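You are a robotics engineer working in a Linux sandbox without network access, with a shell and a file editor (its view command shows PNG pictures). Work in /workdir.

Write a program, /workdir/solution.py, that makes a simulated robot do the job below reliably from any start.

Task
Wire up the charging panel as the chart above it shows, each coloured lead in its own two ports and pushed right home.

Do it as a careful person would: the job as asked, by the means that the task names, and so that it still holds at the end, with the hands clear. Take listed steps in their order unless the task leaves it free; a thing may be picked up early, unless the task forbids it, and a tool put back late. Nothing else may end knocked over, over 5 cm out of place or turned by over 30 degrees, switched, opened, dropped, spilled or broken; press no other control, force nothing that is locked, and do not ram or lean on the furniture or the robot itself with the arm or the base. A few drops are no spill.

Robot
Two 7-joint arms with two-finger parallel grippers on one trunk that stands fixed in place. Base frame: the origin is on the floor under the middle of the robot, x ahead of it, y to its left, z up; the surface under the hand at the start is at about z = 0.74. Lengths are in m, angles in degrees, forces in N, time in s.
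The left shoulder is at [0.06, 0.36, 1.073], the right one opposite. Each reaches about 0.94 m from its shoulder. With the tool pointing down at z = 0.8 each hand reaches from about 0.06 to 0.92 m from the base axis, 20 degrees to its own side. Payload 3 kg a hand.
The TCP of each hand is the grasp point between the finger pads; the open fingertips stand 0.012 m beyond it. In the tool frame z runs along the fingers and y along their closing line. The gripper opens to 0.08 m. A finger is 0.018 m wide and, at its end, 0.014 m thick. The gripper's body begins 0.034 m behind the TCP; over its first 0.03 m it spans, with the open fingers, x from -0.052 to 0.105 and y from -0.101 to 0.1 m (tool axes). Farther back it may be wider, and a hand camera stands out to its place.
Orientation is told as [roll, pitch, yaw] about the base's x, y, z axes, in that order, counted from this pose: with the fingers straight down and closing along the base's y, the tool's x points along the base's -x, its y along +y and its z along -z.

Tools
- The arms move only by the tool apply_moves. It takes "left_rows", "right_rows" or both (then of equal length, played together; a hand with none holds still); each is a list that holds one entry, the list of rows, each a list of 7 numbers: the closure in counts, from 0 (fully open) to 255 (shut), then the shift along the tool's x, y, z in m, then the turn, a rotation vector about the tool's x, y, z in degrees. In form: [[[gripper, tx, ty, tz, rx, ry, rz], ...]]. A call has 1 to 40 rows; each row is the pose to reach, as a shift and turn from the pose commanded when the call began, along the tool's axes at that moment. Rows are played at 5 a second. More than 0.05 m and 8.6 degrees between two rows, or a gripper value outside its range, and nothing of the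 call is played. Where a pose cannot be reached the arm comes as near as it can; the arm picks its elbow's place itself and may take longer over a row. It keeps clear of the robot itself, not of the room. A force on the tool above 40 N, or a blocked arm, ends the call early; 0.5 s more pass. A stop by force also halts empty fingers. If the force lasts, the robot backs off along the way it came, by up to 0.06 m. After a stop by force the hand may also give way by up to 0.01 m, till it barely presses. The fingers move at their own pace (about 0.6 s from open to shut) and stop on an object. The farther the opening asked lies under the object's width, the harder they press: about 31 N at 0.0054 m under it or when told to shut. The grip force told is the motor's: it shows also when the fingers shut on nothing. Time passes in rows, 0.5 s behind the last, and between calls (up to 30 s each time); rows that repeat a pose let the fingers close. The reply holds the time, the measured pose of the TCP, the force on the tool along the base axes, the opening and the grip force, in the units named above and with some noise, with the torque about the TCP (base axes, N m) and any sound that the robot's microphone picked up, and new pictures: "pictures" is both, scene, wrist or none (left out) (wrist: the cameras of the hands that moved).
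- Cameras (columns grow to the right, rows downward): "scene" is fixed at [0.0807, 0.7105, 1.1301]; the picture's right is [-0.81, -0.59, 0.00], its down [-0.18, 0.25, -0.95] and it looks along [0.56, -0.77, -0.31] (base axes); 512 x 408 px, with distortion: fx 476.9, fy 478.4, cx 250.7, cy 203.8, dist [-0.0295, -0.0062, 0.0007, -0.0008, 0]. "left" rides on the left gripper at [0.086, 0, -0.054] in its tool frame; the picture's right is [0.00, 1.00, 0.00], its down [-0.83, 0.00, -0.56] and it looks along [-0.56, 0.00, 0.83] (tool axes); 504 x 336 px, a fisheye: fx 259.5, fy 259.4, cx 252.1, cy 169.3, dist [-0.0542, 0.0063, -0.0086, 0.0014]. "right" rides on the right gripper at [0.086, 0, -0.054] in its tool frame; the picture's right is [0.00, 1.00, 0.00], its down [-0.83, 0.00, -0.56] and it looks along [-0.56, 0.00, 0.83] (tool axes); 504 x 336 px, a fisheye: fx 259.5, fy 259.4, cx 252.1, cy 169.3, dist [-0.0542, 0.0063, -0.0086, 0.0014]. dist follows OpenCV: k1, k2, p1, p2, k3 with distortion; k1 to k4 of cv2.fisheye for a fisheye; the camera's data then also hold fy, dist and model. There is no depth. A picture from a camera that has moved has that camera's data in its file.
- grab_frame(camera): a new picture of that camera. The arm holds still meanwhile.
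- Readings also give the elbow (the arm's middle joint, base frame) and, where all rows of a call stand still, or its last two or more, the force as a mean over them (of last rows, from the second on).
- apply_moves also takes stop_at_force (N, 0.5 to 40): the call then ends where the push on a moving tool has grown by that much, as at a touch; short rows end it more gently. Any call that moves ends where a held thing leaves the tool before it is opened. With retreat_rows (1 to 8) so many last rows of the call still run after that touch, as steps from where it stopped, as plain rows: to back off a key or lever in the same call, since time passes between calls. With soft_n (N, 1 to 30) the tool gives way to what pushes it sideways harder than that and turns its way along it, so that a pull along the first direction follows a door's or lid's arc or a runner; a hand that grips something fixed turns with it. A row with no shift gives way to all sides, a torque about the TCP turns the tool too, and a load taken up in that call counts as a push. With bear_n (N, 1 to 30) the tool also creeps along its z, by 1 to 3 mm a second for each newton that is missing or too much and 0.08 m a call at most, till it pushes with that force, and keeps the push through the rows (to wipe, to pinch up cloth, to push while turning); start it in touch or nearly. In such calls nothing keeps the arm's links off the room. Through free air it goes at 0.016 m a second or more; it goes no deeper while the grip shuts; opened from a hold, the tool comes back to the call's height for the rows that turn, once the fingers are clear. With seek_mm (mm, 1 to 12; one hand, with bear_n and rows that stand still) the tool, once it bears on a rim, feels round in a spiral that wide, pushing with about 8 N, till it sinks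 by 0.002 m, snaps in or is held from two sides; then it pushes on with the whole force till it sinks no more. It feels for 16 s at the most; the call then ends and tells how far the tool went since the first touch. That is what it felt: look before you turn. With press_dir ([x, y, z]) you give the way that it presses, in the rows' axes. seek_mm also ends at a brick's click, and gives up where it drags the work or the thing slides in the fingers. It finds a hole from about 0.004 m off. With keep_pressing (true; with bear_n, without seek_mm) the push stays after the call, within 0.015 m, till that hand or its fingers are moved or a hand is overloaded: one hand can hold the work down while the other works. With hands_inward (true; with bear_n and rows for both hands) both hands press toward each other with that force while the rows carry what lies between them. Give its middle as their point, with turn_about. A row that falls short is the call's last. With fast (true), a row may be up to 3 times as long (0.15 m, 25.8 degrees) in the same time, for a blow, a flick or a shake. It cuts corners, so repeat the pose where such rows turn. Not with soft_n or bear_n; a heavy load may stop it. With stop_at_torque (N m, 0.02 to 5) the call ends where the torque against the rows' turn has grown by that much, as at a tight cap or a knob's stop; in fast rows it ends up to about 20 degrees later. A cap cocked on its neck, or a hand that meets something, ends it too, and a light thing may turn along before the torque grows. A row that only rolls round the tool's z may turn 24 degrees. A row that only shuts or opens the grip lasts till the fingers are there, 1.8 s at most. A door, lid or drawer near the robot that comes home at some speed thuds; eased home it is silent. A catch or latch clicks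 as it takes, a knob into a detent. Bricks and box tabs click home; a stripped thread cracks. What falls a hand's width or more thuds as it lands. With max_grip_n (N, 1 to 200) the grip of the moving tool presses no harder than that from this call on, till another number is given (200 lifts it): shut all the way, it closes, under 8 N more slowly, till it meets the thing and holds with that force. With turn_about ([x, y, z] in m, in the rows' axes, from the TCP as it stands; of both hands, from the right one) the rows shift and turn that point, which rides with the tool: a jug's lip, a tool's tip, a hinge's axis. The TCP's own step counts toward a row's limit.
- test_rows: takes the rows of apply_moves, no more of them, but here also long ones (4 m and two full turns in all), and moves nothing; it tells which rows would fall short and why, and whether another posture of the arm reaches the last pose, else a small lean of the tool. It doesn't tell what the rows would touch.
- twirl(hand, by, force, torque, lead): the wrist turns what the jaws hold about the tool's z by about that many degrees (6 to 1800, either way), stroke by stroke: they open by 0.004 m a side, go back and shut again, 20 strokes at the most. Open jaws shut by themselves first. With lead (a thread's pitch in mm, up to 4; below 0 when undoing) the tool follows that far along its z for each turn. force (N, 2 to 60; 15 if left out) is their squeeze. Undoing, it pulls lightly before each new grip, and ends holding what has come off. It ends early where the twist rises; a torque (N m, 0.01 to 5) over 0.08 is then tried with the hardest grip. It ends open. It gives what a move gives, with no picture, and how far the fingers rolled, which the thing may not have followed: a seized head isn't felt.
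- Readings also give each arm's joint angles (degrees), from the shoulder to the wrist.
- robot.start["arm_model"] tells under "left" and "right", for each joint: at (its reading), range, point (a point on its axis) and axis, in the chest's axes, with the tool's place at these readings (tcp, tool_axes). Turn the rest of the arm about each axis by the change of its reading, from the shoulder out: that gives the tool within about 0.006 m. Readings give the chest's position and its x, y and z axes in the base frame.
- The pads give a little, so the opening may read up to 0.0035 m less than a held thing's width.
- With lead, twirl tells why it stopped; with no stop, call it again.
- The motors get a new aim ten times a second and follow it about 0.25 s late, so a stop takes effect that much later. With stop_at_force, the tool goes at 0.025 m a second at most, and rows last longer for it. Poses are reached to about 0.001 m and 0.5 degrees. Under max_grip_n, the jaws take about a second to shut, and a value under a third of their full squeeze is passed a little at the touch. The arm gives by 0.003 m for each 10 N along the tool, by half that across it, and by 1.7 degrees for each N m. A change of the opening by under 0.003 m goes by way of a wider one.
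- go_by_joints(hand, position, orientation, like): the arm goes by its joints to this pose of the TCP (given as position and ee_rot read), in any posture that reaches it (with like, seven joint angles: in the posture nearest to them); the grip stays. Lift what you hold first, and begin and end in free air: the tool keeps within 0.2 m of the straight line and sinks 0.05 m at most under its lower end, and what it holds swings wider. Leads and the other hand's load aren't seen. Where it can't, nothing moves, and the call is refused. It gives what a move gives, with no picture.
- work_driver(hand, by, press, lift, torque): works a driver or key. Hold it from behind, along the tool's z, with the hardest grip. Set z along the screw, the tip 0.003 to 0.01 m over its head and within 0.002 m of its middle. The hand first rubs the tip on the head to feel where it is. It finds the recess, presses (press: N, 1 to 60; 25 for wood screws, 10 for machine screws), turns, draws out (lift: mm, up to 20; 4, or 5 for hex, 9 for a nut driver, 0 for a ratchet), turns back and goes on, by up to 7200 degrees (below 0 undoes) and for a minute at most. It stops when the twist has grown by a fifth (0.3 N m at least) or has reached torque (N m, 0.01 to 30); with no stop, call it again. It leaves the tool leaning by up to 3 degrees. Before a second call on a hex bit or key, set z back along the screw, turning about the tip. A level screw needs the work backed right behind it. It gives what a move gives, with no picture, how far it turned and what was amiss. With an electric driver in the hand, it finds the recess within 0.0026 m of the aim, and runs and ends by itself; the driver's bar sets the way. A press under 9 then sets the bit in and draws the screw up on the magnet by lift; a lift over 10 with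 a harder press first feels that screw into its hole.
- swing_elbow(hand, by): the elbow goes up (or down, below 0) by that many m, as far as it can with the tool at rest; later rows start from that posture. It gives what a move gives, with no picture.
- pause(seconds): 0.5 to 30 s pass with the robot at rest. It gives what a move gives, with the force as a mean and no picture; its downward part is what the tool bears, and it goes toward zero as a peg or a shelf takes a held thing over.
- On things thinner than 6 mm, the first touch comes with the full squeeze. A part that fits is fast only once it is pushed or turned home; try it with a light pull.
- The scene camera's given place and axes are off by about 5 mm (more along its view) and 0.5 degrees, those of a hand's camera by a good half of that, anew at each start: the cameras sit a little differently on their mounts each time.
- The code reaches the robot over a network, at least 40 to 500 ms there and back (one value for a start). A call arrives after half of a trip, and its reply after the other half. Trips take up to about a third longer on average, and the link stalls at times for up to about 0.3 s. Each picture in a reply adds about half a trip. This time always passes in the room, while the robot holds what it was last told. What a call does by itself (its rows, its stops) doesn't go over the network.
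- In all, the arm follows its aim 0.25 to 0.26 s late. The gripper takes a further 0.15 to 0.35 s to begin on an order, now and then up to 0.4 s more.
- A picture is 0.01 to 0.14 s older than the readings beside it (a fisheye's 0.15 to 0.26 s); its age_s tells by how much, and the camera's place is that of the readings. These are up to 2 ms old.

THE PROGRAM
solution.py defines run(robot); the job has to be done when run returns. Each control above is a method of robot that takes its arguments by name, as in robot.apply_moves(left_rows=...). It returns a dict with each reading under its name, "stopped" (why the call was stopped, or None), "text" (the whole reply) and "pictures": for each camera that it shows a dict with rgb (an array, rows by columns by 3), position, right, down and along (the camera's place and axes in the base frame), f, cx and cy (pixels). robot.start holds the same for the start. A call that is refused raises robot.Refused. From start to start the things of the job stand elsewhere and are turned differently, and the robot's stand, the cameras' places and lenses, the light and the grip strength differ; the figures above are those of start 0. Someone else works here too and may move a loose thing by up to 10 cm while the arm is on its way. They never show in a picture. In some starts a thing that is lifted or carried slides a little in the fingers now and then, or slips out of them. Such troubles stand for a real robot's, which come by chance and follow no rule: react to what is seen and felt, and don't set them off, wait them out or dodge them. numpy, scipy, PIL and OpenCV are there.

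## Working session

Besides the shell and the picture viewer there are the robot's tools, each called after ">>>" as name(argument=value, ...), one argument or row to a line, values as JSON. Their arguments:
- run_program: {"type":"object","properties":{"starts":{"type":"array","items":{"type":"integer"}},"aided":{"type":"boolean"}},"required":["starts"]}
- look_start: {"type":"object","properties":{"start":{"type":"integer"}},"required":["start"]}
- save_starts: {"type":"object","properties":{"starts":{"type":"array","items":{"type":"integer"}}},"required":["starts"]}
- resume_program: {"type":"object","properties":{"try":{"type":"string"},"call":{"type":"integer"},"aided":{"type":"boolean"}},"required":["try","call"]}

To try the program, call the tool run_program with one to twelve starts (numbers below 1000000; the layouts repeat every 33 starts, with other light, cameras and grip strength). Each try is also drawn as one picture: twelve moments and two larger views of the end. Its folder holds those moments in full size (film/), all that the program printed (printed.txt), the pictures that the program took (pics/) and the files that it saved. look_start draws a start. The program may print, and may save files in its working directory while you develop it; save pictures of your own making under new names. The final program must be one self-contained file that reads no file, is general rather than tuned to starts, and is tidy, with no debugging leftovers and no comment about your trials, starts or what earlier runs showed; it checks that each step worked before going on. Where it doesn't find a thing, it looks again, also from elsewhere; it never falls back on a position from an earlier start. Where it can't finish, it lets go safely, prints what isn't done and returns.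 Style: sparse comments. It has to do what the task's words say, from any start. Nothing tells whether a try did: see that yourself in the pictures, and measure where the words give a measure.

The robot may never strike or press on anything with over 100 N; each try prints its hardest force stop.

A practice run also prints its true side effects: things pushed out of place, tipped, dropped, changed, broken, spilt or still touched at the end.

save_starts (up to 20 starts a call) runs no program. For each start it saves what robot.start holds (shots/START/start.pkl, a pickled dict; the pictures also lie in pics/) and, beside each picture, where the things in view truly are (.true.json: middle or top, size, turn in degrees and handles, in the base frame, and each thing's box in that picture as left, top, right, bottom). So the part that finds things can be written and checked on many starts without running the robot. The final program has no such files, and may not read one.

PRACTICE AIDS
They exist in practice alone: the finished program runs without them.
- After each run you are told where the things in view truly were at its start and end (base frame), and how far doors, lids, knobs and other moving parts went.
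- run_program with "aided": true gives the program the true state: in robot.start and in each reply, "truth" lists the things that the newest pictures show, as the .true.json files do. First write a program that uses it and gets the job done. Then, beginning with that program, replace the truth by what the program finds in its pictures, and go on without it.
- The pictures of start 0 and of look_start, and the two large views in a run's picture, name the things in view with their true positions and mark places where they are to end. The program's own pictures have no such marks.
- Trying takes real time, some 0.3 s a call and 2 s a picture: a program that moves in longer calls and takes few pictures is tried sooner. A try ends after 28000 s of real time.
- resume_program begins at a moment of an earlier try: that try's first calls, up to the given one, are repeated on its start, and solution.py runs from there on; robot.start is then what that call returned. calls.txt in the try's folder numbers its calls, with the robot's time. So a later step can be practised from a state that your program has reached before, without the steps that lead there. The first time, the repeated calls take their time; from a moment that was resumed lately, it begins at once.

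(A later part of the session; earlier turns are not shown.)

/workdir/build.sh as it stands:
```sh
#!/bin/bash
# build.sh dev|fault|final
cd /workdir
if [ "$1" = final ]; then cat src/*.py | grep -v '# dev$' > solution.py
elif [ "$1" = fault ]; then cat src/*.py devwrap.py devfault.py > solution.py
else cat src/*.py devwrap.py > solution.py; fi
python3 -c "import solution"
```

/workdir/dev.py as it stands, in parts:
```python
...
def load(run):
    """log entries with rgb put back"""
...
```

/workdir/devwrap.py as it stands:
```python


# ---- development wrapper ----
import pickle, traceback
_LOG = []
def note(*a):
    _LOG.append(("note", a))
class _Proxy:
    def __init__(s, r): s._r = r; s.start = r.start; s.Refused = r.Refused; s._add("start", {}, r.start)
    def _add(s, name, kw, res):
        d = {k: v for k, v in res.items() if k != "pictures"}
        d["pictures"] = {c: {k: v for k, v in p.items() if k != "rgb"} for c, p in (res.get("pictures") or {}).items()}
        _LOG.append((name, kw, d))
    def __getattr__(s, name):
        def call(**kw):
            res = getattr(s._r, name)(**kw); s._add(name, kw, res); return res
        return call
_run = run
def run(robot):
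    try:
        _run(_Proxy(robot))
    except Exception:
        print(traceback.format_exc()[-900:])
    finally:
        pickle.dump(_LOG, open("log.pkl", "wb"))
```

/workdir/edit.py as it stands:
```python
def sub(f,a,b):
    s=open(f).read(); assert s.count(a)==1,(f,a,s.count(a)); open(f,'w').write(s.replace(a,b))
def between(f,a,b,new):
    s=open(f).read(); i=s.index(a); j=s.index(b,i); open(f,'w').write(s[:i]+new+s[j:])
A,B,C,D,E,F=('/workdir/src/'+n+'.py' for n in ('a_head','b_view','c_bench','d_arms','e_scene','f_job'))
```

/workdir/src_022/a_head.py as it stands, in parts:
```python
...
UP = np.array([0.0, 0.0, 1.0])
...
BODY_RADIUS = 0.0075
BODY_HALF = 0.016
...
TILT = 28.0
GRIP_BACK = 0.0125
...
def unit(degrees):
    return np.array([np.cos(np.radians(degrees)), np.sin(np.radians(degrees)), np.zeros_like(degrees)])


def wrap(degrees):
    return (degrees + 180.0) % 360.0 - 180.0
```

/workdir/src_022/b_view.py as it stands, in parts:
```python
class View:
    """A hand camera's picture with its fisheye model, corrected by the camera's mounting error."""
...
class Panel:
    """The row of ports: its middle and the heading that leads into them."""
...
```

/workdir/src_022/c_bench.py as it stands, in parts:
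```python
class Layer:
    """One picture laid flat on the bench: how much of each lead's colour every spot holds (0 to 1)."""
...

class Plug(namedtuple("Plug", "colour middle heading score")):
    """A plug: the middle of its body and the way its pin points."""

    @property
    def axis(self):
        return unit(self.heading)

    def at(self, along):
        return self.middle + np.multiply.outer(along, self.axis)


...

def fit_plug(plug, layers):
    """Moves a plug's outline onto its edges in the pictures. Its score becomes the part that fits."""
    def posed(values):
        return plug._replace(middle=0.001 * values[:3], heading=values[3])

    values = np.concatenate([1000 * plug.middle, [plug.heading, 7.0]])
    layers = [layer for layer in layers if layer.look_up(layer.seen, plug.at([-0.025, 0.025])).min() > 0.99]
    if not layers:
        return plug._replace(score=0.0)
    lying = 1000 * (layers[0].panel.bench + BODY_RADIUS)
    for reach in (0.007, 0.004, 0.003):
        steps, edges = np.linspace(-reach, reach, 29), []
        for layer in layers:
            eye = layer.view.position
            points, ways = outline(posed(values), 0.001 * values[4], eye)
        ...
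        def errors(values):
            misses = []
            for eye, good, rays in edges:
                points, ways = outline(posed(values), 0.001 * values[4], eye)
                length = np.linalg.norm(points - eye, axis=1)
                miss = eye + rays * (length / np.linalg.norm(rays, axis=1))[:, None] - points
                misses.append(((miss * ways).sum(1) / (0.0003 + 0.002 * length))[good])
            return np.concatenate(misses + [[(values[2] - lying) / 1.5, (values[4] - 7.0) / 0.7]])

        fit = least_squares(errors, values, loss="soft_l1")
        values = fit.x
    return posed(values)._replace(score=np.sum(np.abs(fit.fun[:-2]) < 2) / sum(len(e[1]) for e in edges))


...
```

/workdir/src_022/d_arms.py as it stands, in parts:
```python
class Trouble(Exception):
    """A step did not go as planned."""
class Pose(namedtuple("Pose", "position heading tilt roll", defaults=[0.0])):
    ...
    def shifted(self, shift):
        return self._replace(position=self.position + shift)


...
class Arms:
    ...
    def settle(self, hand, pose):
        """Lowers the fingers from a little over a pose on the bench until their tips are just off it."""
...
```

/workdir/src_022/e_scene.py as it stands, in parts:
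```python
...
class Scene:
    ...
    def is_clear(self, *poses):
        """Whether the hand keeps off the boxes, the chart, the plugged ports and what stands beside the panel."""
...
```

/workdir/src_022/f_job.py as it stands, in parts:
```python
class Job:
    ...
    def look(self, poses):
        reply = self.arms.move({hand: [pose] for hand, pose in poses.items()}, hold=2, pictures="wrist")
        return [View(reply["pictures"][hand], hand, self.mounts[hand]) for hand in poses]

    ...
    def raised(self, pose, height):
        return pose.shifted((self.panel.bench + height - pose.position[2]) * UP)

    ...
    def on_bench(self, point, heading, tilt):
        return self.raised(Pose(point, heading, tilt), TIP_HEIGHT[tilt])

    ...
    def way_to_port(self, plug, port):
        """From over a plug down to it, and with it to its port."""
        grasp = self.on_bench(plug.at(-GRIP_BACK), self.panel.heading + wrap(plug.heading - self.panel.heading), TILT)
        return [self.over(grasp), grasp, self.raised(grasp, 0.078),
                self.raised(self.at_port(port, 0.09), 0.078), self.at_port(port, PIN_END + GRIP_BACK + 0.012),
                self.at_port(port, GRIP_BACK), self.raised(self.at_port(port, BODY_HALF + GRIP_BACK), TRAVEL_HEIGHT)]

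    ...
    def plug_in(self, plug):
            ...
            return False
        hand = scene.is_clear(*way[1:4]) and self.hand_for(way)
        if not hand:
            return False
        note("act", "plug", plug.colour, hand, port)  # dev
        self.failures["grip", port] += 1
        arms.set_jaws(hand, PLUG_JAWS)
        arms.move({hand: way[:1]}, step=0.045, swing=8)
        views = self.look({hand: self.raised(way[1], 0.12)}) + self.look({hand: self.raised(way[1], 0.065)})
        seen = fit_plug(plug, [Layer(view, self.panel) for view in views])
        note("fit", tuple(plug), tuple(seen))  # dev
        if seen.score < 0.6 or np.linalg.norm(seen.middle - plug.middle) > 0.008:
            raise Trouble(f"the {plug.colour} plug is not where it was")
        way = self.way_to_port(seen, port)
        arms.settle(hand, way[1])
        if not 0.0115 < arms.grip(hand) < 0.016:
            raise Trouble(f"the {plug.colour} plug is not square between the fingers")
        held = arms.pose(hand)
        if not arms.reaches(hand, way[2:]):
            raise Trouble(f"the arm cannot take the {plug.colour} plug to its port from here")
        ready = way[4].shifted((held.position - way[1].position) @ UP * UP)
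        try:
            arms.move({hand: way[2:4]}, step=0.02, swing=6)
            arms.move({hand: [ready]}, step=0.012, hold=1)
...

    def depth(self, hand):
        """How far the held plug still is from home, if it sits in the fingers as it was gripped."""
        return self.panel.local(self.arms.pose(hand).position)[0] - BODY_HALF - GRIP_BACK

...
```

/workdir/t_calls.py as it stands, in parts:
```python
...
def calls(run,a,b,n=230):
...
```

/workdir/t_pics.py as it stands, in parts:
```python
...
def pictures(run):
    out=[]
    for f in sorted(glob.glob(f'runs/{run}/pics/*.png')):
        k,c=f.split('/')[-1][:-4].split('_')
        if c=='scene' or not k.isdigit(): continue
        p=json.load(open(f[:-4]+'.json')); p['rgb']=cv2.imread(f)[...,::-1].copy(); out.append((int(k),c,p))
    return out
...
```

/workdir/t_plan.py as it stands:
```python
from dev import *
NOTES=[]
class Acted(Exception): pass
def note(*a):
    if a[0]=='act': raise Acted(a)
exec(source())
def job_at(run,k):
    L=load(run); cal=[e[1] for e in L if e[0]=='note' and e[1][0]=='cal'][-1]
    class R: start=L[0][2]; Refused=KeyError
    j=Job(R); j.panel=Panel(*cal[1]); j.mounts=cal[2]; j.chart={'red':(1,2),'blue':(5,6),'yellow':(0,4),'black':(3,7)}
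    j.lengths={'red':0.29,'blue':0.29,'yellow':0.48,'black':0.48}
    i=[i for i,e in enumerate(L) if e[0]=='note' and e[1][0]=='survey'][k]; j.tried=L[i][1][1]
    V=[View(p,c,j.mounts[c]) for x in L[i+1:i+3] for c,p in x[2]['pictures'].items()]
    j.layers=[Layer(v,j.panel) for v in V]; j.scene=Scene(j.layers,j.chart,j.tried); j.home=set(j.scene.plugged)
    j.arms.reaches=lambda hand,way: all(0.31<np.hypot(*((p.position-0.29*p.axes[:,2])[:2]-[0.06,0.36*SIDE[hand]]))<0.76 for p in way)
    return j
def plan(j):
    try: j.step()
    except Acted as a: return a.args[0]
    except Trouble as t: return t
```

```bash
cd /workdir && cat > /tmp/e.py <<'EOF'
from edit import *
F='src/c_bench.py'
sub(F,'''class Plug(namedtuple("Plug", "colour middle heading score")):
    """A plug: the middle of its body and the way its pin points."""

    @property
    def axis(self):
        return unit(self.heading)
''','''class Plug(namedtuple("Plug", "colour middle heading score dip", defaults=[0.0])):
    """A plug: the middle of its body, the way its pin points, and how far it dips when the cable lifts its tail."""

    @property
    def axis(self):
        return unit(self.heading) * np.cos(np.radians(self.dip)) - UP * np.sin(np.radians(self.dip))
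''')
sub(F,'''def fit_plug(plug, layers):
    """Moves a plug's outline onto its edges in the pictures. Its score becomes the part that fits."""
    def posed(values):
        return plug._replace(middle=0.001 * values[:3], heading=values[3])

    values = np.concatenate([1000 * plug.middle, [plug.heading, 7.0]])
''','''def fit_plug(plug, layers, dip_play=0.01):
    """Moves a plug's outline onto its edges in the pictures. Its score becomes the part that fits."""
    def posed(values):
        return plug._replace(middle=0.001 * values[:3], heading=values[3], dip=values[5])

    values = np.concatenate([1000 * plug.middle, [plug.heading, 7.0, plug.dip]])
''')
sub(F,'''            return np.concatenate(misses + [[(values[2] - lying) / 1.5, (values[4] - 7.0) / 0.7]])
''','''            rise = values[2] - lying - 1000 * BODY_HALF * np.sin(np.radians(abs(values[5])))
            return np.concatenate(misses + [[rise / 1.5, (values[4] - 7.0) / 0.7, (values[5] - plug.dip) / dip_play]])
''')
sub(F,"fit.fun[:-2]","fit.fun[:-3]")
EOF
python3 - < /tmp/e.py && cat > t_dip.py <<'EOF'
from t_pics import *
import multiprocessing as mp
O=pickle.load(open('/tmp/close.pkl','rb'))
def layers(o):
    P=Panel(*o['cal'][0]); M=o['cal'][1]
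    for c,p in o['pics']:
        if 'rgb' not in p: p['rgb']=cv2.imread(p['file'])[...,::-1].copy()
    return [Layer(View(p,c,M[c]),P) for c,p in o['pics']]
def one(i):
    o=O[i]; Ls=layers(o); p=Plug(*o['plug'][:4])
    return [tuple(fit_plug(p._replace(dip=d),Ls,play)) for d,play in ((0,0.01),(0,5),(15,5),(15,0.01))]
if __name__=='__main__':
    with mp.Pool(2) as P: R=P.map(one,range(len(O)),8)
    pickle.dump(R,open('/tmp/dip.pkl','wb'))
EOF
time OMP_NUM_THREADS=1 python3 t_dip.py && python3 - <<'EOF'
from dev import *
O=pickle.load(open('/tmp/close.pkl','rb')); R=pickle.load(open('/tmp/dip.pkl','rb'))
S=np.array([[f[3] for f in r] for r in R]); D=np.array([[f[4] for f in r] for r in R])
print('score',np.percentile(S,[0,1,10,50,90,100],axis=0)); print('dip',np.percentile(D,[0,1,10,50,90,99,100],axis=0))
for i,(o,r) in enumerate(zip(O,R)):
    if S[i,0]<0.85 or abs(D[i,1])>4 or S[i,2]>S[i,0]+0.03 or o['went'] and abs(o['went'][2])>0.0015:
        print(i,o['run'],o['plug'][0],S[i].round(2),D[i,1:3].round(1),'moved',[round(1000*np.linalg.norm((f[1]-o['plug'][1])[:2]),1) for f in r],'went',o['went'])
EOF
```

```text
score [[0.562 0.729 0.625 0.625]
 [0.712 0.858 0.754 0.646]
 [0.917 0.938 0.917 0.792]
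 [1.    1.    1.    0.875]
 [1.    1.    1.    0.958]
 [1.    1.    1.    1.   ]]
dip [[-0.    -0.306 -0.359 14.999]
 [-0.     0.032  0.453 15.   ]
 [ 0.     1.514  1.911 15.   ]
 [ 0.     2.695  3.298 15.   ]
 [ 0.     5.679  9.813 15.   ]
 [ 0.    16.887 18.407 15.   ]
 [ 0.    19.598 22.802 15.   ]]
3 014_start15 blue [0.92 0.98 0.96 0.98] [15.5 15.7] moved [np.float64(2.3), np.float64(1.7), np.float64(1.7), np.float64(1.6)] went [0.0063, 0.0002, 0.0006]
4 014_start15 yellow [0.92 0.98 1.   1.  ] [13.  13.2] moved [np.float64(1.5), np.float64(3.1), np.float64(3.4), np.float64(4.1)] went [0.0114, -0.0003, 0.0004]
11 014_start18 blue [0.92 0.98 0.83 0.9 ] [ 6.7 12. ] moved [np.float64(1.3), np.float64(1.2), np.float64(1.9), np.float64(2.6)] went [0.0047, 0.0, 0.0015]
12 014_start18 blue [0.9  0.94 0.92 0.85] [ 6.3 17.9] moved [np.float64(4.5), np.float64(2.7), np.float64(1.7), np.float64(1.6)] went [0.0115, 0.0, 0.0001]
13 014_start18 black [1.   1.   1.   0.88] [2.3 2.4] moved [np.float64(1.1), np.float64(1.2), np.float64(1.2), np.float64(6.0)] went [0.0026, 0.0018, 0.0022]
23 014_start19 yellow [1.   1.   1.   0.92] [4.7 5.3] moved [np.float64(0.5), np.float64(2.4), np.float64(2.7), np.float64(5.3)] went [0.0114, 0.0, 0.0]
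25 014_start20 blue [0.69 0.73 0.73 0.65] [2.4 5.3] moved [np.float64(2.4), np.float64(1.7), np.float64(1.3), np.float64(1.7)] went [0.0113, 0.0, 0.0]
27 014_start20 blue [0.88 1.   1.   0.88] [9.7 9.4] moved [np.float64(2.2), np.float64(1.3), np.float64(1.3), np.float64(1.7)] went [0.0063, 0.0003, 0.0003]
35 014_start21 blue [0.98 0.94 0.98 0.9 ] [ 8.1 17.6] moved [np.float64(1.8), np.float64(1.7), np.float64(1.6), np.float64(1.6)] went [0.0112, 0.0, 0.0001]
43 014_start22 blue [0.94 0.88 0.96 0.88] [6.3 8.2] moved [np.float64(3.0), np.float64(1.2), np.float64(1.1), np.float64(1.4)] went [0.0116, -0.0001, 0.0003]
51 014_start23 blue [1.   0.98 0.98 0.96] [4.4 4.7] moved [np.float64(2.2), np.float64(0.3), np.float64(0.2), np.float64(4.0)] went [0.006, 0.0001, 0.0002]
52 014_start23 blue [0.88 0.92 0.98 0.98] [11.3 18.2] moved [np.float64(1.4), np.float64(1.1), np.float64(1.6), np.float64(0.6)] went [0.005, 0.0002, 0.0011]
56 014_start23 yellow [0.94 1.   0.98 0.92] [4.1 4.3] moved [np.float64(1.7), np.float64(0.7), np.float64(0.7), np.float64(4.7)] went [0.0067, 0.0003, 0.0]
60 014_start24 blue [0.92 0.94 0.92 0.88] [15.9 16.4] moved [np.float64(1.5), np.float64(3.8), np.float64(3.7), np.float64(3.7)] went [0.0069, 0.0001, 0.0009]
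67 014_start25 yellow [0.96 1.   1.   0.9 ] [3.  3.2] moved [np.float64(1.7), np.float64(0.7), np.float64(0.8), np.float64(4.9)] went [0.0065, -0.0001, 0.0008]
70 014_start25 blue [0.96 0.98 0.96 0.96] [ 6.1 15.4] moved [np.float64(2.5), np.float64(0.7), np.float64(0.5), np.float64(0.5)] went [0.0113, 0.0004, 0.0003]
71 014_start25 blue [0.94 0.9  0.96 0.96] [7. 7.] moved [np.float64(3.2), np.float64(1.4), np.float64(1.4), np.float64(0.9)] went [0.0061, 0.0002, 0.0001]
77 014_start26 blue [0.96 0.98 1.   0.9 ] [4.  4.7] moved [np.float64(1.6), np.float64(0.9), np.float64(0.9), np.float64(3.0)] went [0.0063, 0.0003, 0.0]
78 014_start26 blue [0.92 1.   1.   0.83] [6.8 7.1] moved [np.float64(2.7), np.float64(1.4), np.float64(1.5), np.float64(3.7)] went [0.011, -0.0002, 0.0004]
82 014_start26 yellow [1.   1.   1.   0.92] [3.4 3.5] moved [np.float64(1.6), np.float64(0.5), np.float64(0.5), np.float64(3.2)] went [0.0009, 0.0051, -0.0026]
88 014_start7 blue [0.88 0.98 0.98 0.88] [6.  6.4] moved [np.float64(1.2), np.float64(0.8), np.float64(0.8), np.float64(4.3)] went [0.0064, 0.0003, 0.0005]
92 015_start13 blue [0.92 0.98 0.96 0.96] [ 4.9 16.4] moved [np.float64(2.3), np.float64(1.4), np.float64(1.0), np.float64(1.7)] went [0.0115, 0.0001, 0.0001]
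93 015_start13 blue [0.96 0.94 0.92 0.96] [5.6 6.9] moved [np.float64(2.3), np.float64(1.5), np.float64(1.6), np.float64(4.8)] went [0.0064, 0.0001, 0.0002]
99 015_start13 black [1.   1.   1.   0.85] [2.4 2.8] moved [np.float64(3.2), np.float64(2.3), np.float64(2.2), np.float64(3.5)] went [0.0029, 0.0006, 0.0021]
100 015_start16 blue [0.98 1.   0.83 0.9 ] [ 4.2 12.2] moved [np.float64(1.1), np.float64(0.8), np.float64(1.5), np.float64(4.5)] went [0.0115, -0.0001, 0.0007]
101 015_start16 blue [1.   1.   0.79 0.75] [4.1 8.6] moved [np.float64(0.6), np.float64(0.8), np.float64(2.1), np.float64(5.7)] went [0.0062, 0.0001, -0.0004]
109 015_start2 red [0.92 1.   1.   0.67] [4.3 4.3] moved [np.float64(1.8), np.float64(3.1), np.float64(3.1), np.float64(5.1)] went [0.0064, 0.0002, -0.0001]
111 015_start2 black [1.   1.   1.   0.92] [4.2 4.1] moved [np.float64(1.4), np.float64(2.9), np.float64(3.1), np.float64(7.3)] went [0.006, -0.0003, 0.0003]
113 015_start2 blue [0.92 0.88 0.94 0.9 ] [5.  6.4] moved [np.float64(1.4), np.float64(0.7), np.float64(0.8), np.float64(2.7)] went [0.0059, 0.0002, 0.0002]
116 015_start27 yellow [1.   1.   1.   0.94] [4.1 4.9] moved [np.float64(1.5), np.float64(0.8), np.float64(0.9), np.float64(4.7)] went [0.0061, 0.0, 0.0]
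120 015_start27 blue [1.   1.   0.85 0.85] [4.1 4.6] moved [np.float64(1.0), np.float64(1.0), np.float64(0.9), np.float64(2.8)] went [0.0123, 0.0001, -0.0018]
121 015_start27 blue [0.94 0.96 0.81 0.69] [ 6.6 17.4] moved [np.float64(1.6), np.float64(1.0), np.float64(4.6), np.float64(3.5)] went [0.0115, -0.0001, 0.0001]
127 015_start28 blue [0.9  0.96 0.98 0.88] [5.  4.7] moved [np.float64(1.6), np.float64(0.2), np.float64(0.2), np.float64(2.6)] went [0.006, 0.0003, 0.0002]
135 015_start29 blue [0.88 0.96 0.9  0.73] [6.  7.1] moved [np.float64(1.8), np.float64(1.2), np.float64(2.0), np.float64(1.2)] went [0.0065, 0.0002, 0.0002]
136 015_start29 blue [0.92 0.94 0.98 0.9 ] [6.4 5. ] moved [np.float64(2.6), np.float64(1.0), np.float64(1.5), np.float64(3.2)] went [0.0062, 0.0002, 0.0003]
142 015_start30 blue [0.98 0.98 0.92 0.9 ] [ 4.1 16.4] moved [np.float64(1.1), np.float64(0.9), np.float64(2.2), np.float64(1.9)] went [0.0062, -0.0001, 0.0005]
145 015_start30 yellow [1.   1.   0.98 0.81] [4.6 5.1] moved [np.float64(2.0), np.float64(1.0), np.float64(1.1), np.float64(2.0)] went [0.0065, 0.0, 0.0006]
150 015_start31 blue [1.   1.   1.   0.79] [4.1 4.7] moved [np.float64(0.2), np.float64(1.3), np.float64(1.6), np.float64(4.6)] went [0.0062, 0.0003, 0.0003]
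151 015_start31 blue [0.92 0.85 0.9  0.88] [7.9 9.3] moved [np.float64(0.8), np.float64(3.9), np.float64(4.2), np.float64(4.5)] went [0.0061, 0.0001, 0.0003]
157 015_start32 red [0.94 0.98 0.96 0.75] [4.1 4.9] moved [np.float64(1.2), np.float64(2.7), np.float64(2.9), np.float64(4.7)] went [0.0064, 0.0, 0.0002]
159 015_start32 blue [0.88 0.92 0.92 0.88] [4.6 5.1] moved [np.float64(2.9), np.float64(2.1), np.float64(1.9), np.float64(2.0)] went [0.0115, 0.0005, 0.0004]
167 015_start6 blue [0.83 0.88 0.69 0.62] [4.2 6.6] moved [np.float64(1.2), np.float64(0.9), np.float64(1.2), np.float64(1.8)] went [0.0062, -0.0001, 0.0004]
168 015_start6 blue [0.96 0.96 0.81 0.81] [4.4 5.2] moved [np.float64(1.9), np.float64(0.9), np.float64(2.0), np.float64(3.8)] went [0.0046, -0.0014, 0.0017]
175 015_start8 blue [0.92 0.98 0.79 0.81] [ 5.  14.3] moved [np.float64(2.5), np.float64(0.5), np.float64(1.8), np.float64(2.0)] went [0.006, 0.0, 0.0004]
176 015_start8 blue [0.92 0.96 0.9  0.92] [5.5 7. ] moved [np.float64(3.1), np.float64(1.3), np.float64(0.5), np.float64(1.9)] went [0.006, 0.0003, 0.0004]
183 015_start9 blue [0.9  0.92 0.96 0.9 ] [10.7 16.6] moved [np.float64(3.9), np.float64(2.4), np.float64(2.3), np.float64(2.0)] went [0.0061, 0.0002, 0.0003]
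192 018_start103637 blue [0.88 0.9  0.96 0.94] [ 8.7 15.6] moved [np.float64(1.5), np.float64(1.7), np.float64(3.9), np.float64(3.7)] went [0.0032, -0.0001, 0.0014]
194 018_start103637 yellow [1.  1.  1.  0.9] [2.9 3.1] moved [np.float64(2.3), np.float64(1.4), np.float64(1.2), np.float64(5.1)] went [0.0029, -0.0013, 0.0031]
199 018_start1037 blue [0.92 0.98 0.94 0.88] [6.7 5.6] moved [np.float64(2.3), np.float64(0.5), np.float64(0.5), np.float64(1.4)] went [0.0064, 0.0003, 0.0004]
202 018_start1037 yellow [0.9 1.  1.  1. ] [5.8 6. ] moved [np.float64(1.4), np.float64(3.2), np.float64(3.3), np.float64(7.2)] went [0.0163, 0.0004, 0.0006]
206 018_start214812 blue [0.96 0.96 0.94 0.85] [4.2 4.4] moved [np.float64(1.1), np.float64(2.0), np.float64(2.0), np.float64(4.3)] went [0.0059, -0.0002, 0.0003]
207 018_start214812 blue [0.92 0.9  0.9  0.88] [ 5.5 10.1] moved [np.float64(3.2), np.float64(1.2), np.float64(1.3), np.float64(1.1)] went [0.0062, -0.0001, 0.0004]
214 018_start2210 blue [0.98 0.98 0.98 0.83] [4.1 4.5] moved [np.float64(1.7), np.float64(0.7), np.float64(0.7), np.float64(2.8)] went [0.0113, 0.0001, 0.0004]
215 018_start2210 blue [0.94 0.94 0.9  0.88] [ 6.7 15.3] moved [np.float64(2.5), np.float64(0.2), np.float64(3.0), np.float64(2.9)] went [0.0092, -0.0002, 0.0005]
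220 018_start325990 blue [0.94 1.   1.   0.85] [4.6 4.8] moved [np.float64(0.5), np.float64(1.8), np.float64(1.8), np.float64(6.2)] went [0.0062, 0.0, 0.0003]
221 018_start325990 blue [0.96 0.96 0.98 0.88] [4.4 4.5] moved [np.float64(1.9), np.float64(1.0), np.float64(1.1), np.float64(3.3)] went [0.0064, 0.0003, 0.0005]
224 018_start325990 yellow [1.   1.   0.98 0.96] [4.7 6.7] moved [np.float64(2.9), np.float64(1.2), np.float64(0.7), np.float64(3.9)] went [0.0062, 0.0008, 0.0009]
231 018_start3391 blue [0.92 1.   1.   1.  ] [16.1 16.4] moved [np.float64(1.7), np.float64(1.6), np.float64(1.7), np.float64(1.4)] went [0.007, 0.0002, 0.0015]
232 018_start3391 blue [0.98 1.   1.   0.98] [15.9 16.1] moved [np.float64(2.2), np.float64(1.4), np.float64(1.4), np.float64(1.3)] went [0.0114, -0.0001, 0.0001]
238 018_start4568 blue [0.96 0.98 0.98 0.94] [4.7 4.9] moved [np.float64(3.6), np.float64(1.7), np.float64(1.7), np.float64(0.4)] went [0.0061, 0.0, 0.0]
239 018_start4568 blue [0.88 0.88 0.96 0.85] [ 7.4 17.7] moved [np.float64(2.2), np.float64(0.7), np.float64(2.2), np.float64(1.4)] went [0.0064, 0.0003, 0.0002]
247 018_start5743 blue [0.92 0.92 0.94 0.9 ] [5.5 4.3] moved [np.float64(1.0), np.float64(1.5), np.float64(1.0), np.float64(3.4)] went [0.0168, -0.0008, -0.0012]
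252 018_start6926 yellow [1.   1.   1.   0.94] [4.3 4.6] moved [np.float64(1.3), np.float64(0.5), np.float64(0.7), np.float64(4.0)] went [0.006, -0.0001, 0.0008]
255 018_start6926 blue [0.88 0.92 0.92 0.88] [ 8.1 13.6] moved [np.float64(1.9), np.float64(3.5), np.float64(3.8), np.float64(3.7)] went [0.0064, 0.0003, 0.0005]
256 018_start6926 blue [0.85 1.   1.   0.9 ] [7.3 7.8] moved [np.float64(2.6), np.float64(1.0), np.float64(1.1), np.float64(3.1)] went [0.0062, 0.0003, 0.0006]
259 018_start6926 black [1.   1.   1.   0.88] [3.3 3. ] moved [np.float64(1.7), np.float64(1.1), np.float64(1.1), np.float64(5.7)] went [0.0177, -0.0007, -0.0019]
260 018_start70104 red [1.   1.   1.   0.88] [2.5 2.8] moved [np.float64(1.7), np.float64(0.8), np.float64(0.6), np.float64(5.4)] went [0.0043, 0.0015, 0.0022]
263 018_start70104 blue [0.92 0.92 0.92 0.92] [ 9.6 12.3] moved [np.float64(0.8), np.float64(2.2), np.float64(2.5), np.float64(3.8)] went [0.0063, 0.0005, 0.0002]
269 018_start81279 blue [0.98 0.92 1.   0.98] [4.8 2.1] moved [np.float64(1.6), np.float64(0.6), np.float64(0.9), np.float64(0.7)] went [0.0114, -0.0002, 0.0002]
279 018_start92458 blue [0.85 1.   1.   0.98] [16.7 16.5] moved [np.float64(1.7), np.float64(1.2), np.float64(1.3), np.float64(0.9)] went [0.0115, 0.0004, 0.0004]
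280 018_start92458 blue [0.92 0.92 0.98 1.  ] [ 6.3 15.7] moved [np.float64(2.4), np.float64(0.7), np.float64(0.6), np.float64(0.6)] went [0.0065, -0.0001, 0.0004]
284 021_start33002 yellow [1.   1.   1.   0.94] [3.7 4. ] moved [np.float64(2.2), np.float64(0.8), np.float64(0.8), np.float64(4.6)] went [0.0028, 0.0009, 0.0022]
285 021_start33002 red [1.  1.  1.  0.9] [2.3 2.4] moved [np.float64(1.3), np.float64(0.3), np.float64(0.2), np.float64(5.3)] went [0.0172, 0.0003, 0.0018]
288 021_start33002 blue [0.83 0.81 0.75 0.81] [4.2 4.4] moved [np.float64(0.6), np.float64(1.1), np.float64(1.1), np.float64(3.8)] went [0.0115, 0.0003, 0.0003]
289 021_start33002 blue [0.94 0.96 0.92 0.85] [6.  9.8] moved [np.float64(2.8), np.float64(0.8), np.float64(0.3), np.float64(3.4)] went [0.0062, 0.0001, 0.0003]
294 021_start36303 blue [0.92 0.96 0.9  0.79] [4.  8.2] moved [np.float64(1.5), np.float64(1.0), np.float64(2.5), np.float64(2.2)] went [0.0064, 0.0, 0.0003]
295 021_start36303 blue [0.94 0.96 0.62 0.79] [4.8 7.9] moved [np.float64(2.7), np.float64(1.5), np.float64(2.4), np.float64(3.8)] went [0.0115, 0.0002, 0.0005]
303 021_start39604 blue [0.88 1.   0.96 0.9 ] [6.1 5.2] moved [np.float64(2.5), np.float64(1.1), np.float64(1.2), np.float64(2.0)] went [0.0062, 0.0004, 0.0005]
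304 021_start39604 yellow [0.96 1.   1.   1.  ] [3.9 4.6] moved [np.float64(1.5), np.float64(0.3), np.float64(0.4), np.float64(5.0)] went [0.0061, -0.0001, 0.0002]
309 021_start42905 red [0.96 1.   0.92 0.79] [4.6 5.8] moved [np.float64(1.0), np.float64(2.7), np.float64(3.1), np.float64(6.4)] went [0.0067, -0.0009, 0.0009]
310 021_start42905 blue [0.92 0.94 0.85 0.83] [ 4.4 12.2] moved [np.float64(1.5), np.float64(0.2), np.float64(1.0), np.float64(1.8)] went [0.0059, 0.0005, 0.0001]
311 021_start42905 blue [0.92 0.92 0.88 0.85] [ 8.4 10.4] moved [np.float64(1.3), np.float64(1.7), np.float64(1.9), np.float64(2.4)] went [0.0065, 0.0001, 0.0001]
320 021_start46206 blue [0.92 0.94 0.96 0.85] [5.2 5. ] moved [np.float64(2.5), np.float64(1.4), np.float64(1.4), np.float64(3.2)] went [0.0064, 0.0, 0.0005]
325 021_start49507 yellow [0.96 1.   0.98 0.96] [4.  4.3] moved [np.float64(1.4), np.float64(0.5), np.float64(0.6), np.float64(0.3)] went [0.0115, 0.0004, 0.0002]
328 021_start49507 blue [0.92 0.9  0.81 0.88] [ 4.4 13.2] moved [np.float64(1.4), np.float64(0.6), np.float64(1.6), np.float64(2.1)] went [0.0114, -0.0001, 0.0003]
329 021_start49507 blue [0.92 0.9  0.92 0.88] [16.9 17.1] moved [np.float64(2.0), np.float64(3.2), np.float64(3.3), np.float64(3.2)] went [0.0069, 0.0002, 0.0007]
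331 021_start49507 black [0.96 1.   1.   0.88] [5.  5.6] moved [np.float64(1.9), np.float64(3.9), np.float64(4.1), np.float64(6.9)] went [0.0073, -0.0005, 0.0003]
336 021_start52808 blue [0.92 0.96 0.96 0.9 ] [5. 5.] moved [np.float64(0.7), np.float64(1.0), np.float64(1.2), np.float64(2.9)] went [0.0112, 0.0005, 0.0]
337 021_start52808 blue [0.94 0.85 0.85 0.85] [15.3 15.5] moved [np.float64(1.8), np.float64(3.6), np.float64(3.6), np.float64(3.4)] went [0.0063, 0.0004, 0.0002]
339 021_start52808 yellow [0.98 1.   0.94 0.88] [4.2 5.5] moved [np.float64(1.3), np.float64(0.6), np.float64(0.6), np.float64(3.7)] went [0.0061, 0.0, 0.0005]
342 021_start56109 blue [0.98 0.94 0.98 0.92] [5.  4.4] moved [np.float64(1.9), np.float64(1.3), np.float64(1.3), np.float64(3.4)] went [0.0061, 0.0002, 0.0006]
352 021_start59410 blue [0.9  0.88 0.9  0.9 ] [7.2 8.7] moved [np.float64(0.9), np.float64(2.0), np.float64(2.2), np.float64(3.5)] went [0.0113, 0.0003, 0.0]
361 021_start62711 blue [0.85 0.88 0.77 0.73] [2.1 1.1] moved [np.float64(1.5), np.float64(0.9), np.float64(1.4), np.float64(1.1)] went [0.0043, 0.0001, 0.0017]
365 021_start66013 blue [1.   0.98 0.9  0.98] [ 5.1 14. ] moved [np.float64(1.6), np.float64(0.9), np.float64(1.6), np.float64(1.2)] went [0.0061, 0.0001, 0.0005]
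366 021_start66013 blue [0.94 1.   0.85 0.98] [ 5.2 13.3] moved [np.float64(2.3), np.float64(1.1), np.float64(3.5), np.float64(4.1)] went [0.0063, 0.0002, 0.0008]
373 021_start69318 yellow [0.96 0.96 0.96 0.88] [4.2 4.7] moved [np.float64(2.4), np.float64(0.9), np.float64(0.8), np.float64(1.6)] went [0.0061, 0.0001, 0.0007]
377 021_start69318 blue [0.92 0.98 0.98 0.92] [5.5 6.1] moved [np.float64(3.4), np.float64(1.7), np.float64(1.7), np.float64(2.5)] went [0.0063, 0.0002, 0.0005]
383 023_start396052 blue [0.88 1.   1.   0.85] [4.1 4.1] moved [np.float64(1.6), np.float64(0.5), np.float64(0.4), np.float64(0.7)] went [0.0071, -0.0001, 0.0011]
384 023_start396052 blue [0.88 0.88 0.96 0.9 ] [ 9.3 17.2] moved [np.float64(1.5), np.float64(1.4), np.float64(2.8), np.float64(2.5)] went [0.0063, 0.0002, 0.0002]
388 023_start396052 yellow [0.88 1.   1.   0.88] [5.6 6. ] moved [np.float64(1.0), np.float64(2.3), np.float64(2.4), np.float64(3.5)] went [0.0069, 0.0001, 0.0015]
391 023_start396812 blue [0.96 0.96 0.94 0.92] [4.6 6.9] moved [np.float64(1.5), np.float64(0.6), np.float64(1.0), np.float64(3.3)] went [0.0115, -0.0001, 0.0002]
392 023_start396812 blue [0.94 0.96 0.92 0.88] [ 5.2 10.9] moved [np.float64(3.1), np.float64(1.6), np.float64(0.7), np.float64(1.1)] went [0.0063, 0.0002, 0.0003]
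397 023_start399092 red [0.98 1.   1.   0.85] [4.9 5.2] moved [np.float64(0.3), np.float64(1.9), np.float64(2.2), np.float64(6.8)] went [0.0115, -0.0002, 0.0003]
399 023_start399092 blue [0.94 1.   1.   0.88] [4.4 4.5] moved [np.float64(1.1), np.float64(0.4), np.float64(0.5), np.float64(3.8)] went [0.0062, 0.0003, 0.0]
400 023_start399092 blue [0.92 0.9  0.83 0.92] [4.8 7.4] moved [np.float64(1.7), np.float64(0.7), np.float64(0.3), np.float64(1.7)] went [0.0064, 0.0005, 0.0004]
402 023_start399092 yellow [0.96 1.   1.   0.96] [4.4 4.6] moved [np.float64(1.7), np.float64(0.6), np.float64(0.6), np.float64(5.1)] went [0.0043, 0.0009, 0.0027]
408 023_start402133 blue [0.96 0.98 0.98 0.88] [4.3 4.4] moved [np.float64(1.0), np.float64(0.8), np.float64(0.6), np.float64(3.3)] went [0.0062, 0.0002, 0.0006]
413 022_402133_67 red [0.56 0.9  0.92 0.79] [19.6 19.5] moved [np.float64(8.1), np.float64(0.8), np.float64(0.9), np.float64(1.7)] went None
414 022_402133_83 red [0.56 0.92 0.92 0.77] [19.6 19.7] moved [np.float64(6.9), np.float64(1.0), np.float64(1.3), np.float64(2.2)] went None
415 022_402133_97 red [0.83 1.   1.   0.92] [8.5 8.8] moved [np.float64(6.0), np.float64(2.4), np.float64(2.4), np.float64(0.8)] went None
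416 022_402133_134 red [0.69 0.77 0.71 0.65] [18.9 22.8] moved [np.float64(6.0), np.float64(3.0), np.float64(2.8), np.float64(4.6)] went None
417 022_402133_189 red [0.65 0.9  0.79 0.71] [19.3 21.3] moved [np.float64(0.4), np.float64(1.3), np.float64(3.7), np.float64(2.6)] went None
real	2m42.323s
user	5m3.463s
sys	0m16.271s
```

```bash
cd /workdir && cat > /tmp/e.py <<'EOF'
from edit import *
F='src/f_job.py'
sub(F,'''        """From over a plug down to it, and with it to its port."""
        grasp = self.on_bench(plug.at(-GRIP_BACK), self.panel.heading + wrap(plug.heading - self.panel.heading), TILT)
''','''        """From over a plug down to it, and with it to its port, where it has to arrive level."""
        grasp = self.on_bench(plug.at(-GRIP_BACK), self.panel.heading + wrap(plug.heading - self.panel.heading), TILT)
        raised_tail = np.sin(np.radians(plug.dip)) * ((BODY_HALF + GRIP_BACK) * UP + BODY_RADIUS * unit(plug.heading))
        grasp = grasp.shifted(raised_tail)._replace(tilt=TILT - plug.dip)
''')
sub(F,'''        views = self.look({hand: self.raised(way[1], 0.12)}) + self.look({hand: self.raised(way[1], 0.065)})
        seen = fit_plug(plug, [Layer(view, self.panel) for view in views])
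        note("fit", tuple(plug), tuple(seen))  # dev
        if seen.score < 0.6 or np.linalg.norm(seen.middle - plug.middle) > 0.008:
            raise Trouble(f"the {plug.colour} plug is not where it was")
        way = self.way_to_port(seen, port)
        arms.settle(hand, way[1])
''','''        way = self.way_to_port(self.look_closely(hand, plug, way[1]), port)
        if way[1].tilt < TILT - 1 and not scene.is_clear(way[1]):
            raise Trouble(f"the {plug.colour} plug lies too near the boxes")
        arms.settle(hand, way[1])
''')
sub(F,'''    def depth(self, hand):''','''    def look_closely(self, hand, plug, grasp):
        """The plug as it shows from just over it; taken as level unless that fits badly."""
        layers = [Layer(self.look({hand: self.raised(grasp, height)})[0], self.panel) for height in (0.12, 0.065)]
        seen = fit_plug(plug, layers)
        if seen.score < 0.8:
            dipping = fit_plug(plug, layers, dip_play=5.0)
            seen = dipping if dipping.dip > 0 and dipping.score > seen.score else seen
        note("fit", tuple(plug), tuple(seen))  # dev
        if seen.score < 0.6 or np.linalg.norm(seen.middle - plug.middle) > 0.008:
            raise Trouble(f"the {plug.colour} plug is not where it was")
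        return seen

    def depth(self, hand):''')
EOF
python3 - < /tmp/e.py && awk 'length>120' src/*.py; python3 - <<'EOF'
T=[(int(l.split()[0]),float(l.split()[1]),l.split()[3]) for l in open('/workdir/runs/022_start402133/calls.txt')]
print(' '.join(f"{i}:{t-p:.1f}{'' if n=='apply_moves' else n[0]}" for (i,t,n),(_,p,_) in zip(T[1:200],T)))
EOF
ls exp
```

```text
2:3.8 3:2.5 4:2.5 5:4.2 6:2.6 7:2.1 8:6.8 9:4.8 10:2.2 11:3.7 12:1.2 13:1.4 14:1.2 15:1.6 16:3.6 17:2.1 18:6.7 19:0.3t 20:0.1t 21:3.0 22:1.6 23:1.6 24:1.3 25:1.8 26:1.2 27:1.8 28:4.0 29:1.2 30:1.4 31:1.8 32:1.2 33:1.6 34:4.5 35:2.1 36:6.6 37:0.2t 38:3.9 39:2.2 40:1.5 41:1.5 42:1.6 43:1.6 44:6.2 45:5.0 46:1.4 47:1.6 48:1.2 49:1.8 50:4.4 51:2.2 52:7.1 53:4.1g 54:0.1t 55:3.2 56:2.3 57:1.5 58:1.5 59:1.2 60:1.4 61:3.2 62:5.1 63:2.1 64:7.4 65:0.2t 66:3.1 67:2.4 68:1.4 69:1.6 70:1.2 71:1.4 72:3.1 73:5.2 74:2.1 75:7.2 76:0.1t 77:2.8 78:1.6 79:1.5 80:1.5 81:1.5 82:1.8 83:1.8 84:0.1t 85:3.0 86:1.7 87:1.0 88:5.7 89:1.6 90:2.7 91:1.2 92:1.4 93:5.2 94:2.1 95:7.2 96:0.1t 97:4.4 98:2.0 99:1.6 100:1.6 101:2.4 102:1.3 103:1.3 104:5.3 105:2.1 106:7.2 107:0.2t 108:2.4 109:1.6 110:1.5 111:1.6 112:1.6 113:1.6 114:1.8 115:0.1t 116:1.8 117:1.6 118:1.0 119:19.0 120:1.6 121:2.4 122:1.2 123:1.4 124:5.2 125:2.1 126:6.5 127:0.1t 128:4.2 129:2.0 130:1.8 131:1.8 132:1.2 133:1.4 134:2.7 135:4.4 136:2.3 137:7.0 138:0.3t 139:0.1t 140:2.4 141:1.8 142:1.6 143:1.4 144:1.7 145:1.0 146:1.8 147:2.4 148:1.2 149:1.4 150:1.6 151:1.2 152:1.6 153:5.1 154:2.3 155:7.1 156:0.2t 157:2.6 158:1.6 159:1.5 160:1.5 161:1.6 162:1.6 163:2.0 164:0.1t 165:1.6 166:1.7 167:1.0 168:18.4 169:1.6 170:1.2 171:1.4 172:18.4 173:1.6 174:2.5 175:1.2 176:1.4 177:5.2 178:2.1 179:7.1 180:0.1t 181:4.0 182:1.8 183:1.8 184:1.6 185:2.1 186:1.2 187:1.4 188:5.1 189:2.2 190:6.5 191:0.1t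 192:4.0 193:2.0 194:1.8 195:1.6 196:2.5 197:1.2 198:1.5 199:4.5 200:2.1
base.py
e8.py
e_post.py
kin.py
```

```bash
cd /workdir && ./build.sh dev
```

```text
(no output)
```

>>> resume_program(
  try="022_start402133",
  call=53,
)

```text
start 402133: the program ran to its end; ended at 670 s after 224 calls; force stops 0; side effects: none; picture: runs/030_start402133/film.png
truly, at the start (base frame, m): red patch lead middle [0.477, 0.123, 0.743]; red banana plug middle [0.587, 0.128, 0.747], turned 72.0 degrees; red banana plug middle [0.562, 0.052, 0.747], turned 72.0 degrees; yellow patch lead middle [0.503, 0.282, 0.743]; yellow banana plug middle [0.646, 0.366, 0.747], turned 92.0 degrees; yellow banana plug middle [0.652, 0.211, 0.747], turned 92.0 degrees; blue patch lead middle [0.577, 0.041, 0.743]; blue banana plug middle [0.675, 0.093, 0.747], turned 97.0 degrees; blue banana plug middle [0.684, 0.013, 0.747], turned 97.0 degrees; black patch lead middle [0.464, -0.18, 0.743]; black banana plug middle [0.607, -0.096, 0.747], turned 92.0 degrees; black banana plug middle [0.613, -0.252, 0.747], turned 92.0 degrees; wet cell middle [0.655, -0.402, 0.792], turned -88.0 degrees; wet cell middle [0.55, -0.402, 0.792], turned -94.0 degrees; wet cell middle [0.76, -0.402, 0.792], turned 94.0 degrees
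truly, at the end (base frame, m): red patch lead middle [0.647, 0.254, 0.763]; red banana plug middle [0.743, 0.304, 0.786], turned 90.0 degrees; red banana plug middle [0.743, 0.195, 0.786], turned 90.0 degrees; yellow patch lead middle [0.63, 0.184, 0.759]; yellow banana plug middle [0.743, 0.362, 0.786], turned 90.0 degrees; yellow banana plug middle [0.743, 0.007, 0.786], turned 90.0 degrees; blue patch lead middle [0.642, -0.105, 0.777]; blue banana plug middle [0.743, -0.051, 0.786], turned 90.0 degrees; blue banana plug middle [0.743, -0.158, 0.786], turned 90.0 degrees; black patch lead middle [0.629, -0.04, 0.76]; black banana plug middle [0.743, 0.137, 0.786], turned 91.0 degrees; black banana plug middle [0.743, -0.216, 0.786], turned 90.0 degrees; bulb middle [0.51, 0.65, 0.773], turned 90.0 degrees; lamp globe middle [0.675, 0.625, 0.774], turned 90.0 degrees; blue cell carrier middle [0.645, -0.722, 0.812], turned -90.0 degrees; wire guard middle [0.61, 0.54, 0.783], turned 90.0 degrees
All four leads are in their ports and pushed home.
```

>>> resume_program(
  try="022_start402133",
  call=106,
)

```text
start 402133: the program ran to its end; ended at 944 s after 251 calls; force stops 0; side effects: none; picture: runs/031_start402133/film.png
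truly, at the start (base frame, m): red patch lead middle [0.477, 0.123, 0.743]; red banana plug middle [0.587, 0.128, 0.747], turned 72.0 degrees; red banana plug middle [0.562, 0.052, 0.747], turned 72.0 degrees; yellow patch lead middle [0.503, 0.282, 0.743]; yellow banana plug middle [0.646, 0.366, 0.747], turned 92.0 degrees; yellow banana plug middle [0.652, 0.211, 0.747], turned 92.0 degrees; blue patch lead middle [0.577, 0.041, 0.743]; blue banana plug middle [0.675, 0.093, 0.747], turned 97.0 degrees; blue banana plug middle [0.684, 0.013, 0.747], turned 97.0 degrees; black patch lead middle [0.464, -0.18, 0.743]; black banana plug middle [0.607, -0.096, 0.747], turned 92.0 degrees; black banana plug middle [0.613, -0.252, 0.747], turned 92.0 degrees; wet cell middle [0.655, -0.402, 0.792], turned -88.0 degrees; wet cell middle [0.55, -0.402, 0.792], turned -94.0 degrees; wet cell middle [0.76, -0.402, 0.792], turned 94.0 degrees
truly, at the end (base frame, m): red patch lead middle [0.646, 0.247, 0.762]; red banana plug middle [0.743, 0.304, 0.786], turned 90.0 degrees; red banana plug middle [0.743, 0.195, 0.786], turned 90.0 degrees; yellow patch lead middle [0.63, 0.184, 0.759]; yellow banana plug middle [0.743, 0.362, 0.786], turned 90.0 degrees; yellow banana plug middle [0.743, 0.007, 0.786], turned 90.0 degrees; blue patch lead middle [0.643, -0.105, 0.771]; blue banana plug middle [0.743, -0.051, 0.786], turned 90.0 degrees; blue banana plug middle [0.743, -0.158, 0.786], turned 90.0 degrees; black patch lead middle [0.629, -0.04, 0.76]; black banana plug middle [0.743, 0.137, 0.786], turned 90.0 degrees; black banana plug middle [0.743, -0.216, 0.786], turned 90.0 degrees; bulb middle [0.51, 0.65, 0.773], turned 90.0 degrees; lamp globe middle [0.675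, 0.625, 0.774], turned 90.0 degrees; blue cell carrier middle [0.645, -0.722, 0.812], turned -90.0 degrees; wire guard middle [0.61, 0.54, 0.783], turned 90.0 degrees
A step failed and will be planned afresh: a plug is nowhere to be seen.
All four leads are in their ports and pushed home.
```

```bash
cd /workdir && python3 - <<'EOF'
import pickle,re,numpy as np
for r in ('030_start402133','031_start402133'):
    L=pickle.load(open(f'runs/{r}/log.pkl','rb')); print(r); line=''
    for e in L:
        if e[0]=='note':
            a=e[1]
            if a[0]=='act': print(line); line=' '.join(str(x) for x in a[1:5] if not isinstance(x,list))
            elif a[0]=='fit': line+=f' fit {a[2][3]:.2f} dip {a[2][4]:.1f}'
            elif a[0]=='press': line+=f' [{"snap" if a[1] else "none"} {1000*a[2]:.1f}]'
            elif a[0]=='trouble': line+=' !! '+a[1]
        else:
            m=re.search(r'first touch: (\[.*?\])',e[2].get('text',''))
            if m: line+=' went'+m.group(1)+' '+str(e[2]['stopped'])[28:75]
    print(line)
EOF
```

```text
030_start402133

plug red left 1 fit 0.92 dip 19.2 went[0.0164, -0.0004, 0.0017] : it sank and bears again, or is held from two  [snap -2.7] [snap -2.9]
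plug red left 2 fit 1.00 dip 0.0 went[0.0076, 0.0, -0.0002] : it sank and bears again, or is held from two  [none 0.5] [snap -3.6]
cable black right
cable blue right
plug blue right 6 fit 0.98 dip 0.0 went[0.0066, -0.0001, 0.0004] ): it sank and bears again, or is held from two [snap -2.3] [snap -2.4]
plug blue right 5 fit 0.92 dip 0.0 went[0.0115, 0.0003, 0.0006] ): it sank and bears again, or is held from two [snap -3.5] [snap -3.7]
plug yellow left 0 fit 1.00 dip 0.0 went[0.0062, 0.0002, 0.0002] : it sank and bears again, or is held from two  [snap -2.7] [snap -3.0]
plug yellow left 4 fit 1.00 dip 0.0 went[0.0064, 0.0, 0.0003] : it sank and bears again, or is held from two  [snap -0.5] [snap -0.7]
plug black right 7 fit 1.00 dip 0.0 went[0.0114, 0.0002, 0.0007] ): it sank and bears again, or is held from two [snap -0.2] [snap -0.3]
plug black left 3 fit 1.00 dip 0.0 went[0.0066, -0.0002, 0.0008] : it sank and bears again, or is held from two  [snap -1.4] [snap -1.7]
031_start402133

plug red left 1 fit 0.81 dip 18.1 went[0.0168, 0.0002, 0.0014] : it sank and bears again, or is held from two  [snap -1.1] [snap -1.4]
cable black right
plug blue right 6 fit 0.92 dip 0.0 went[0.0048, -0.0006, 0.0023]  [none 2.7] [snap 1.0]
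plug blue right 5 fit 0.96 dip 0.0 went[0.0061, -0.0004, -0.0002] ): it sank and bears again, or is held from two [snap -2.2] [snap -2.5]
plug yellow left 0 fit 1.00 dip 0.0 went[0.0115, 0.0001, 0.0004] : it sank and bears again, or is held from two  [snap -2.6] [snap -2.8]
plug yellow left 4 fit 1.00 dip 0.0 went[0.0114, -0.0002, 0.0004] : it sank and bears again, or is held from two  [snap -2.7] [snap -3.1]
plug black right 7 fit 1.00 dip 0.0 went[0.0061, -0.0001, 0.0002] ): it sank and bears again, or is held from two [snap -0.7] [snap -1.0]
plug black left 3 fit 1.00 dip 0.0 went[0.0038, 0.0006, 0.0011]  [none 0.8] [snap -1.9] !! a plug is nowhere to be seen
again 2 left [none 3.9]
again 2 left [none 3.3]
```

```bash
cd /workdir && python3 t_pics.py 022_start396812 1 10
```

```text
[ 0.799 -0.028  0.786]
 c7 c7 s8 s22 c30 s46 c53 s69 c76 c77 s95 s109 c116 s131 c141 s154 c160 c161 s178 c184 c185 s201 c207 c208 s224 c231 s243 c249 c250 s266 c271 c272 s288 c294 c295 s310 c315 c316 s333 s337
```

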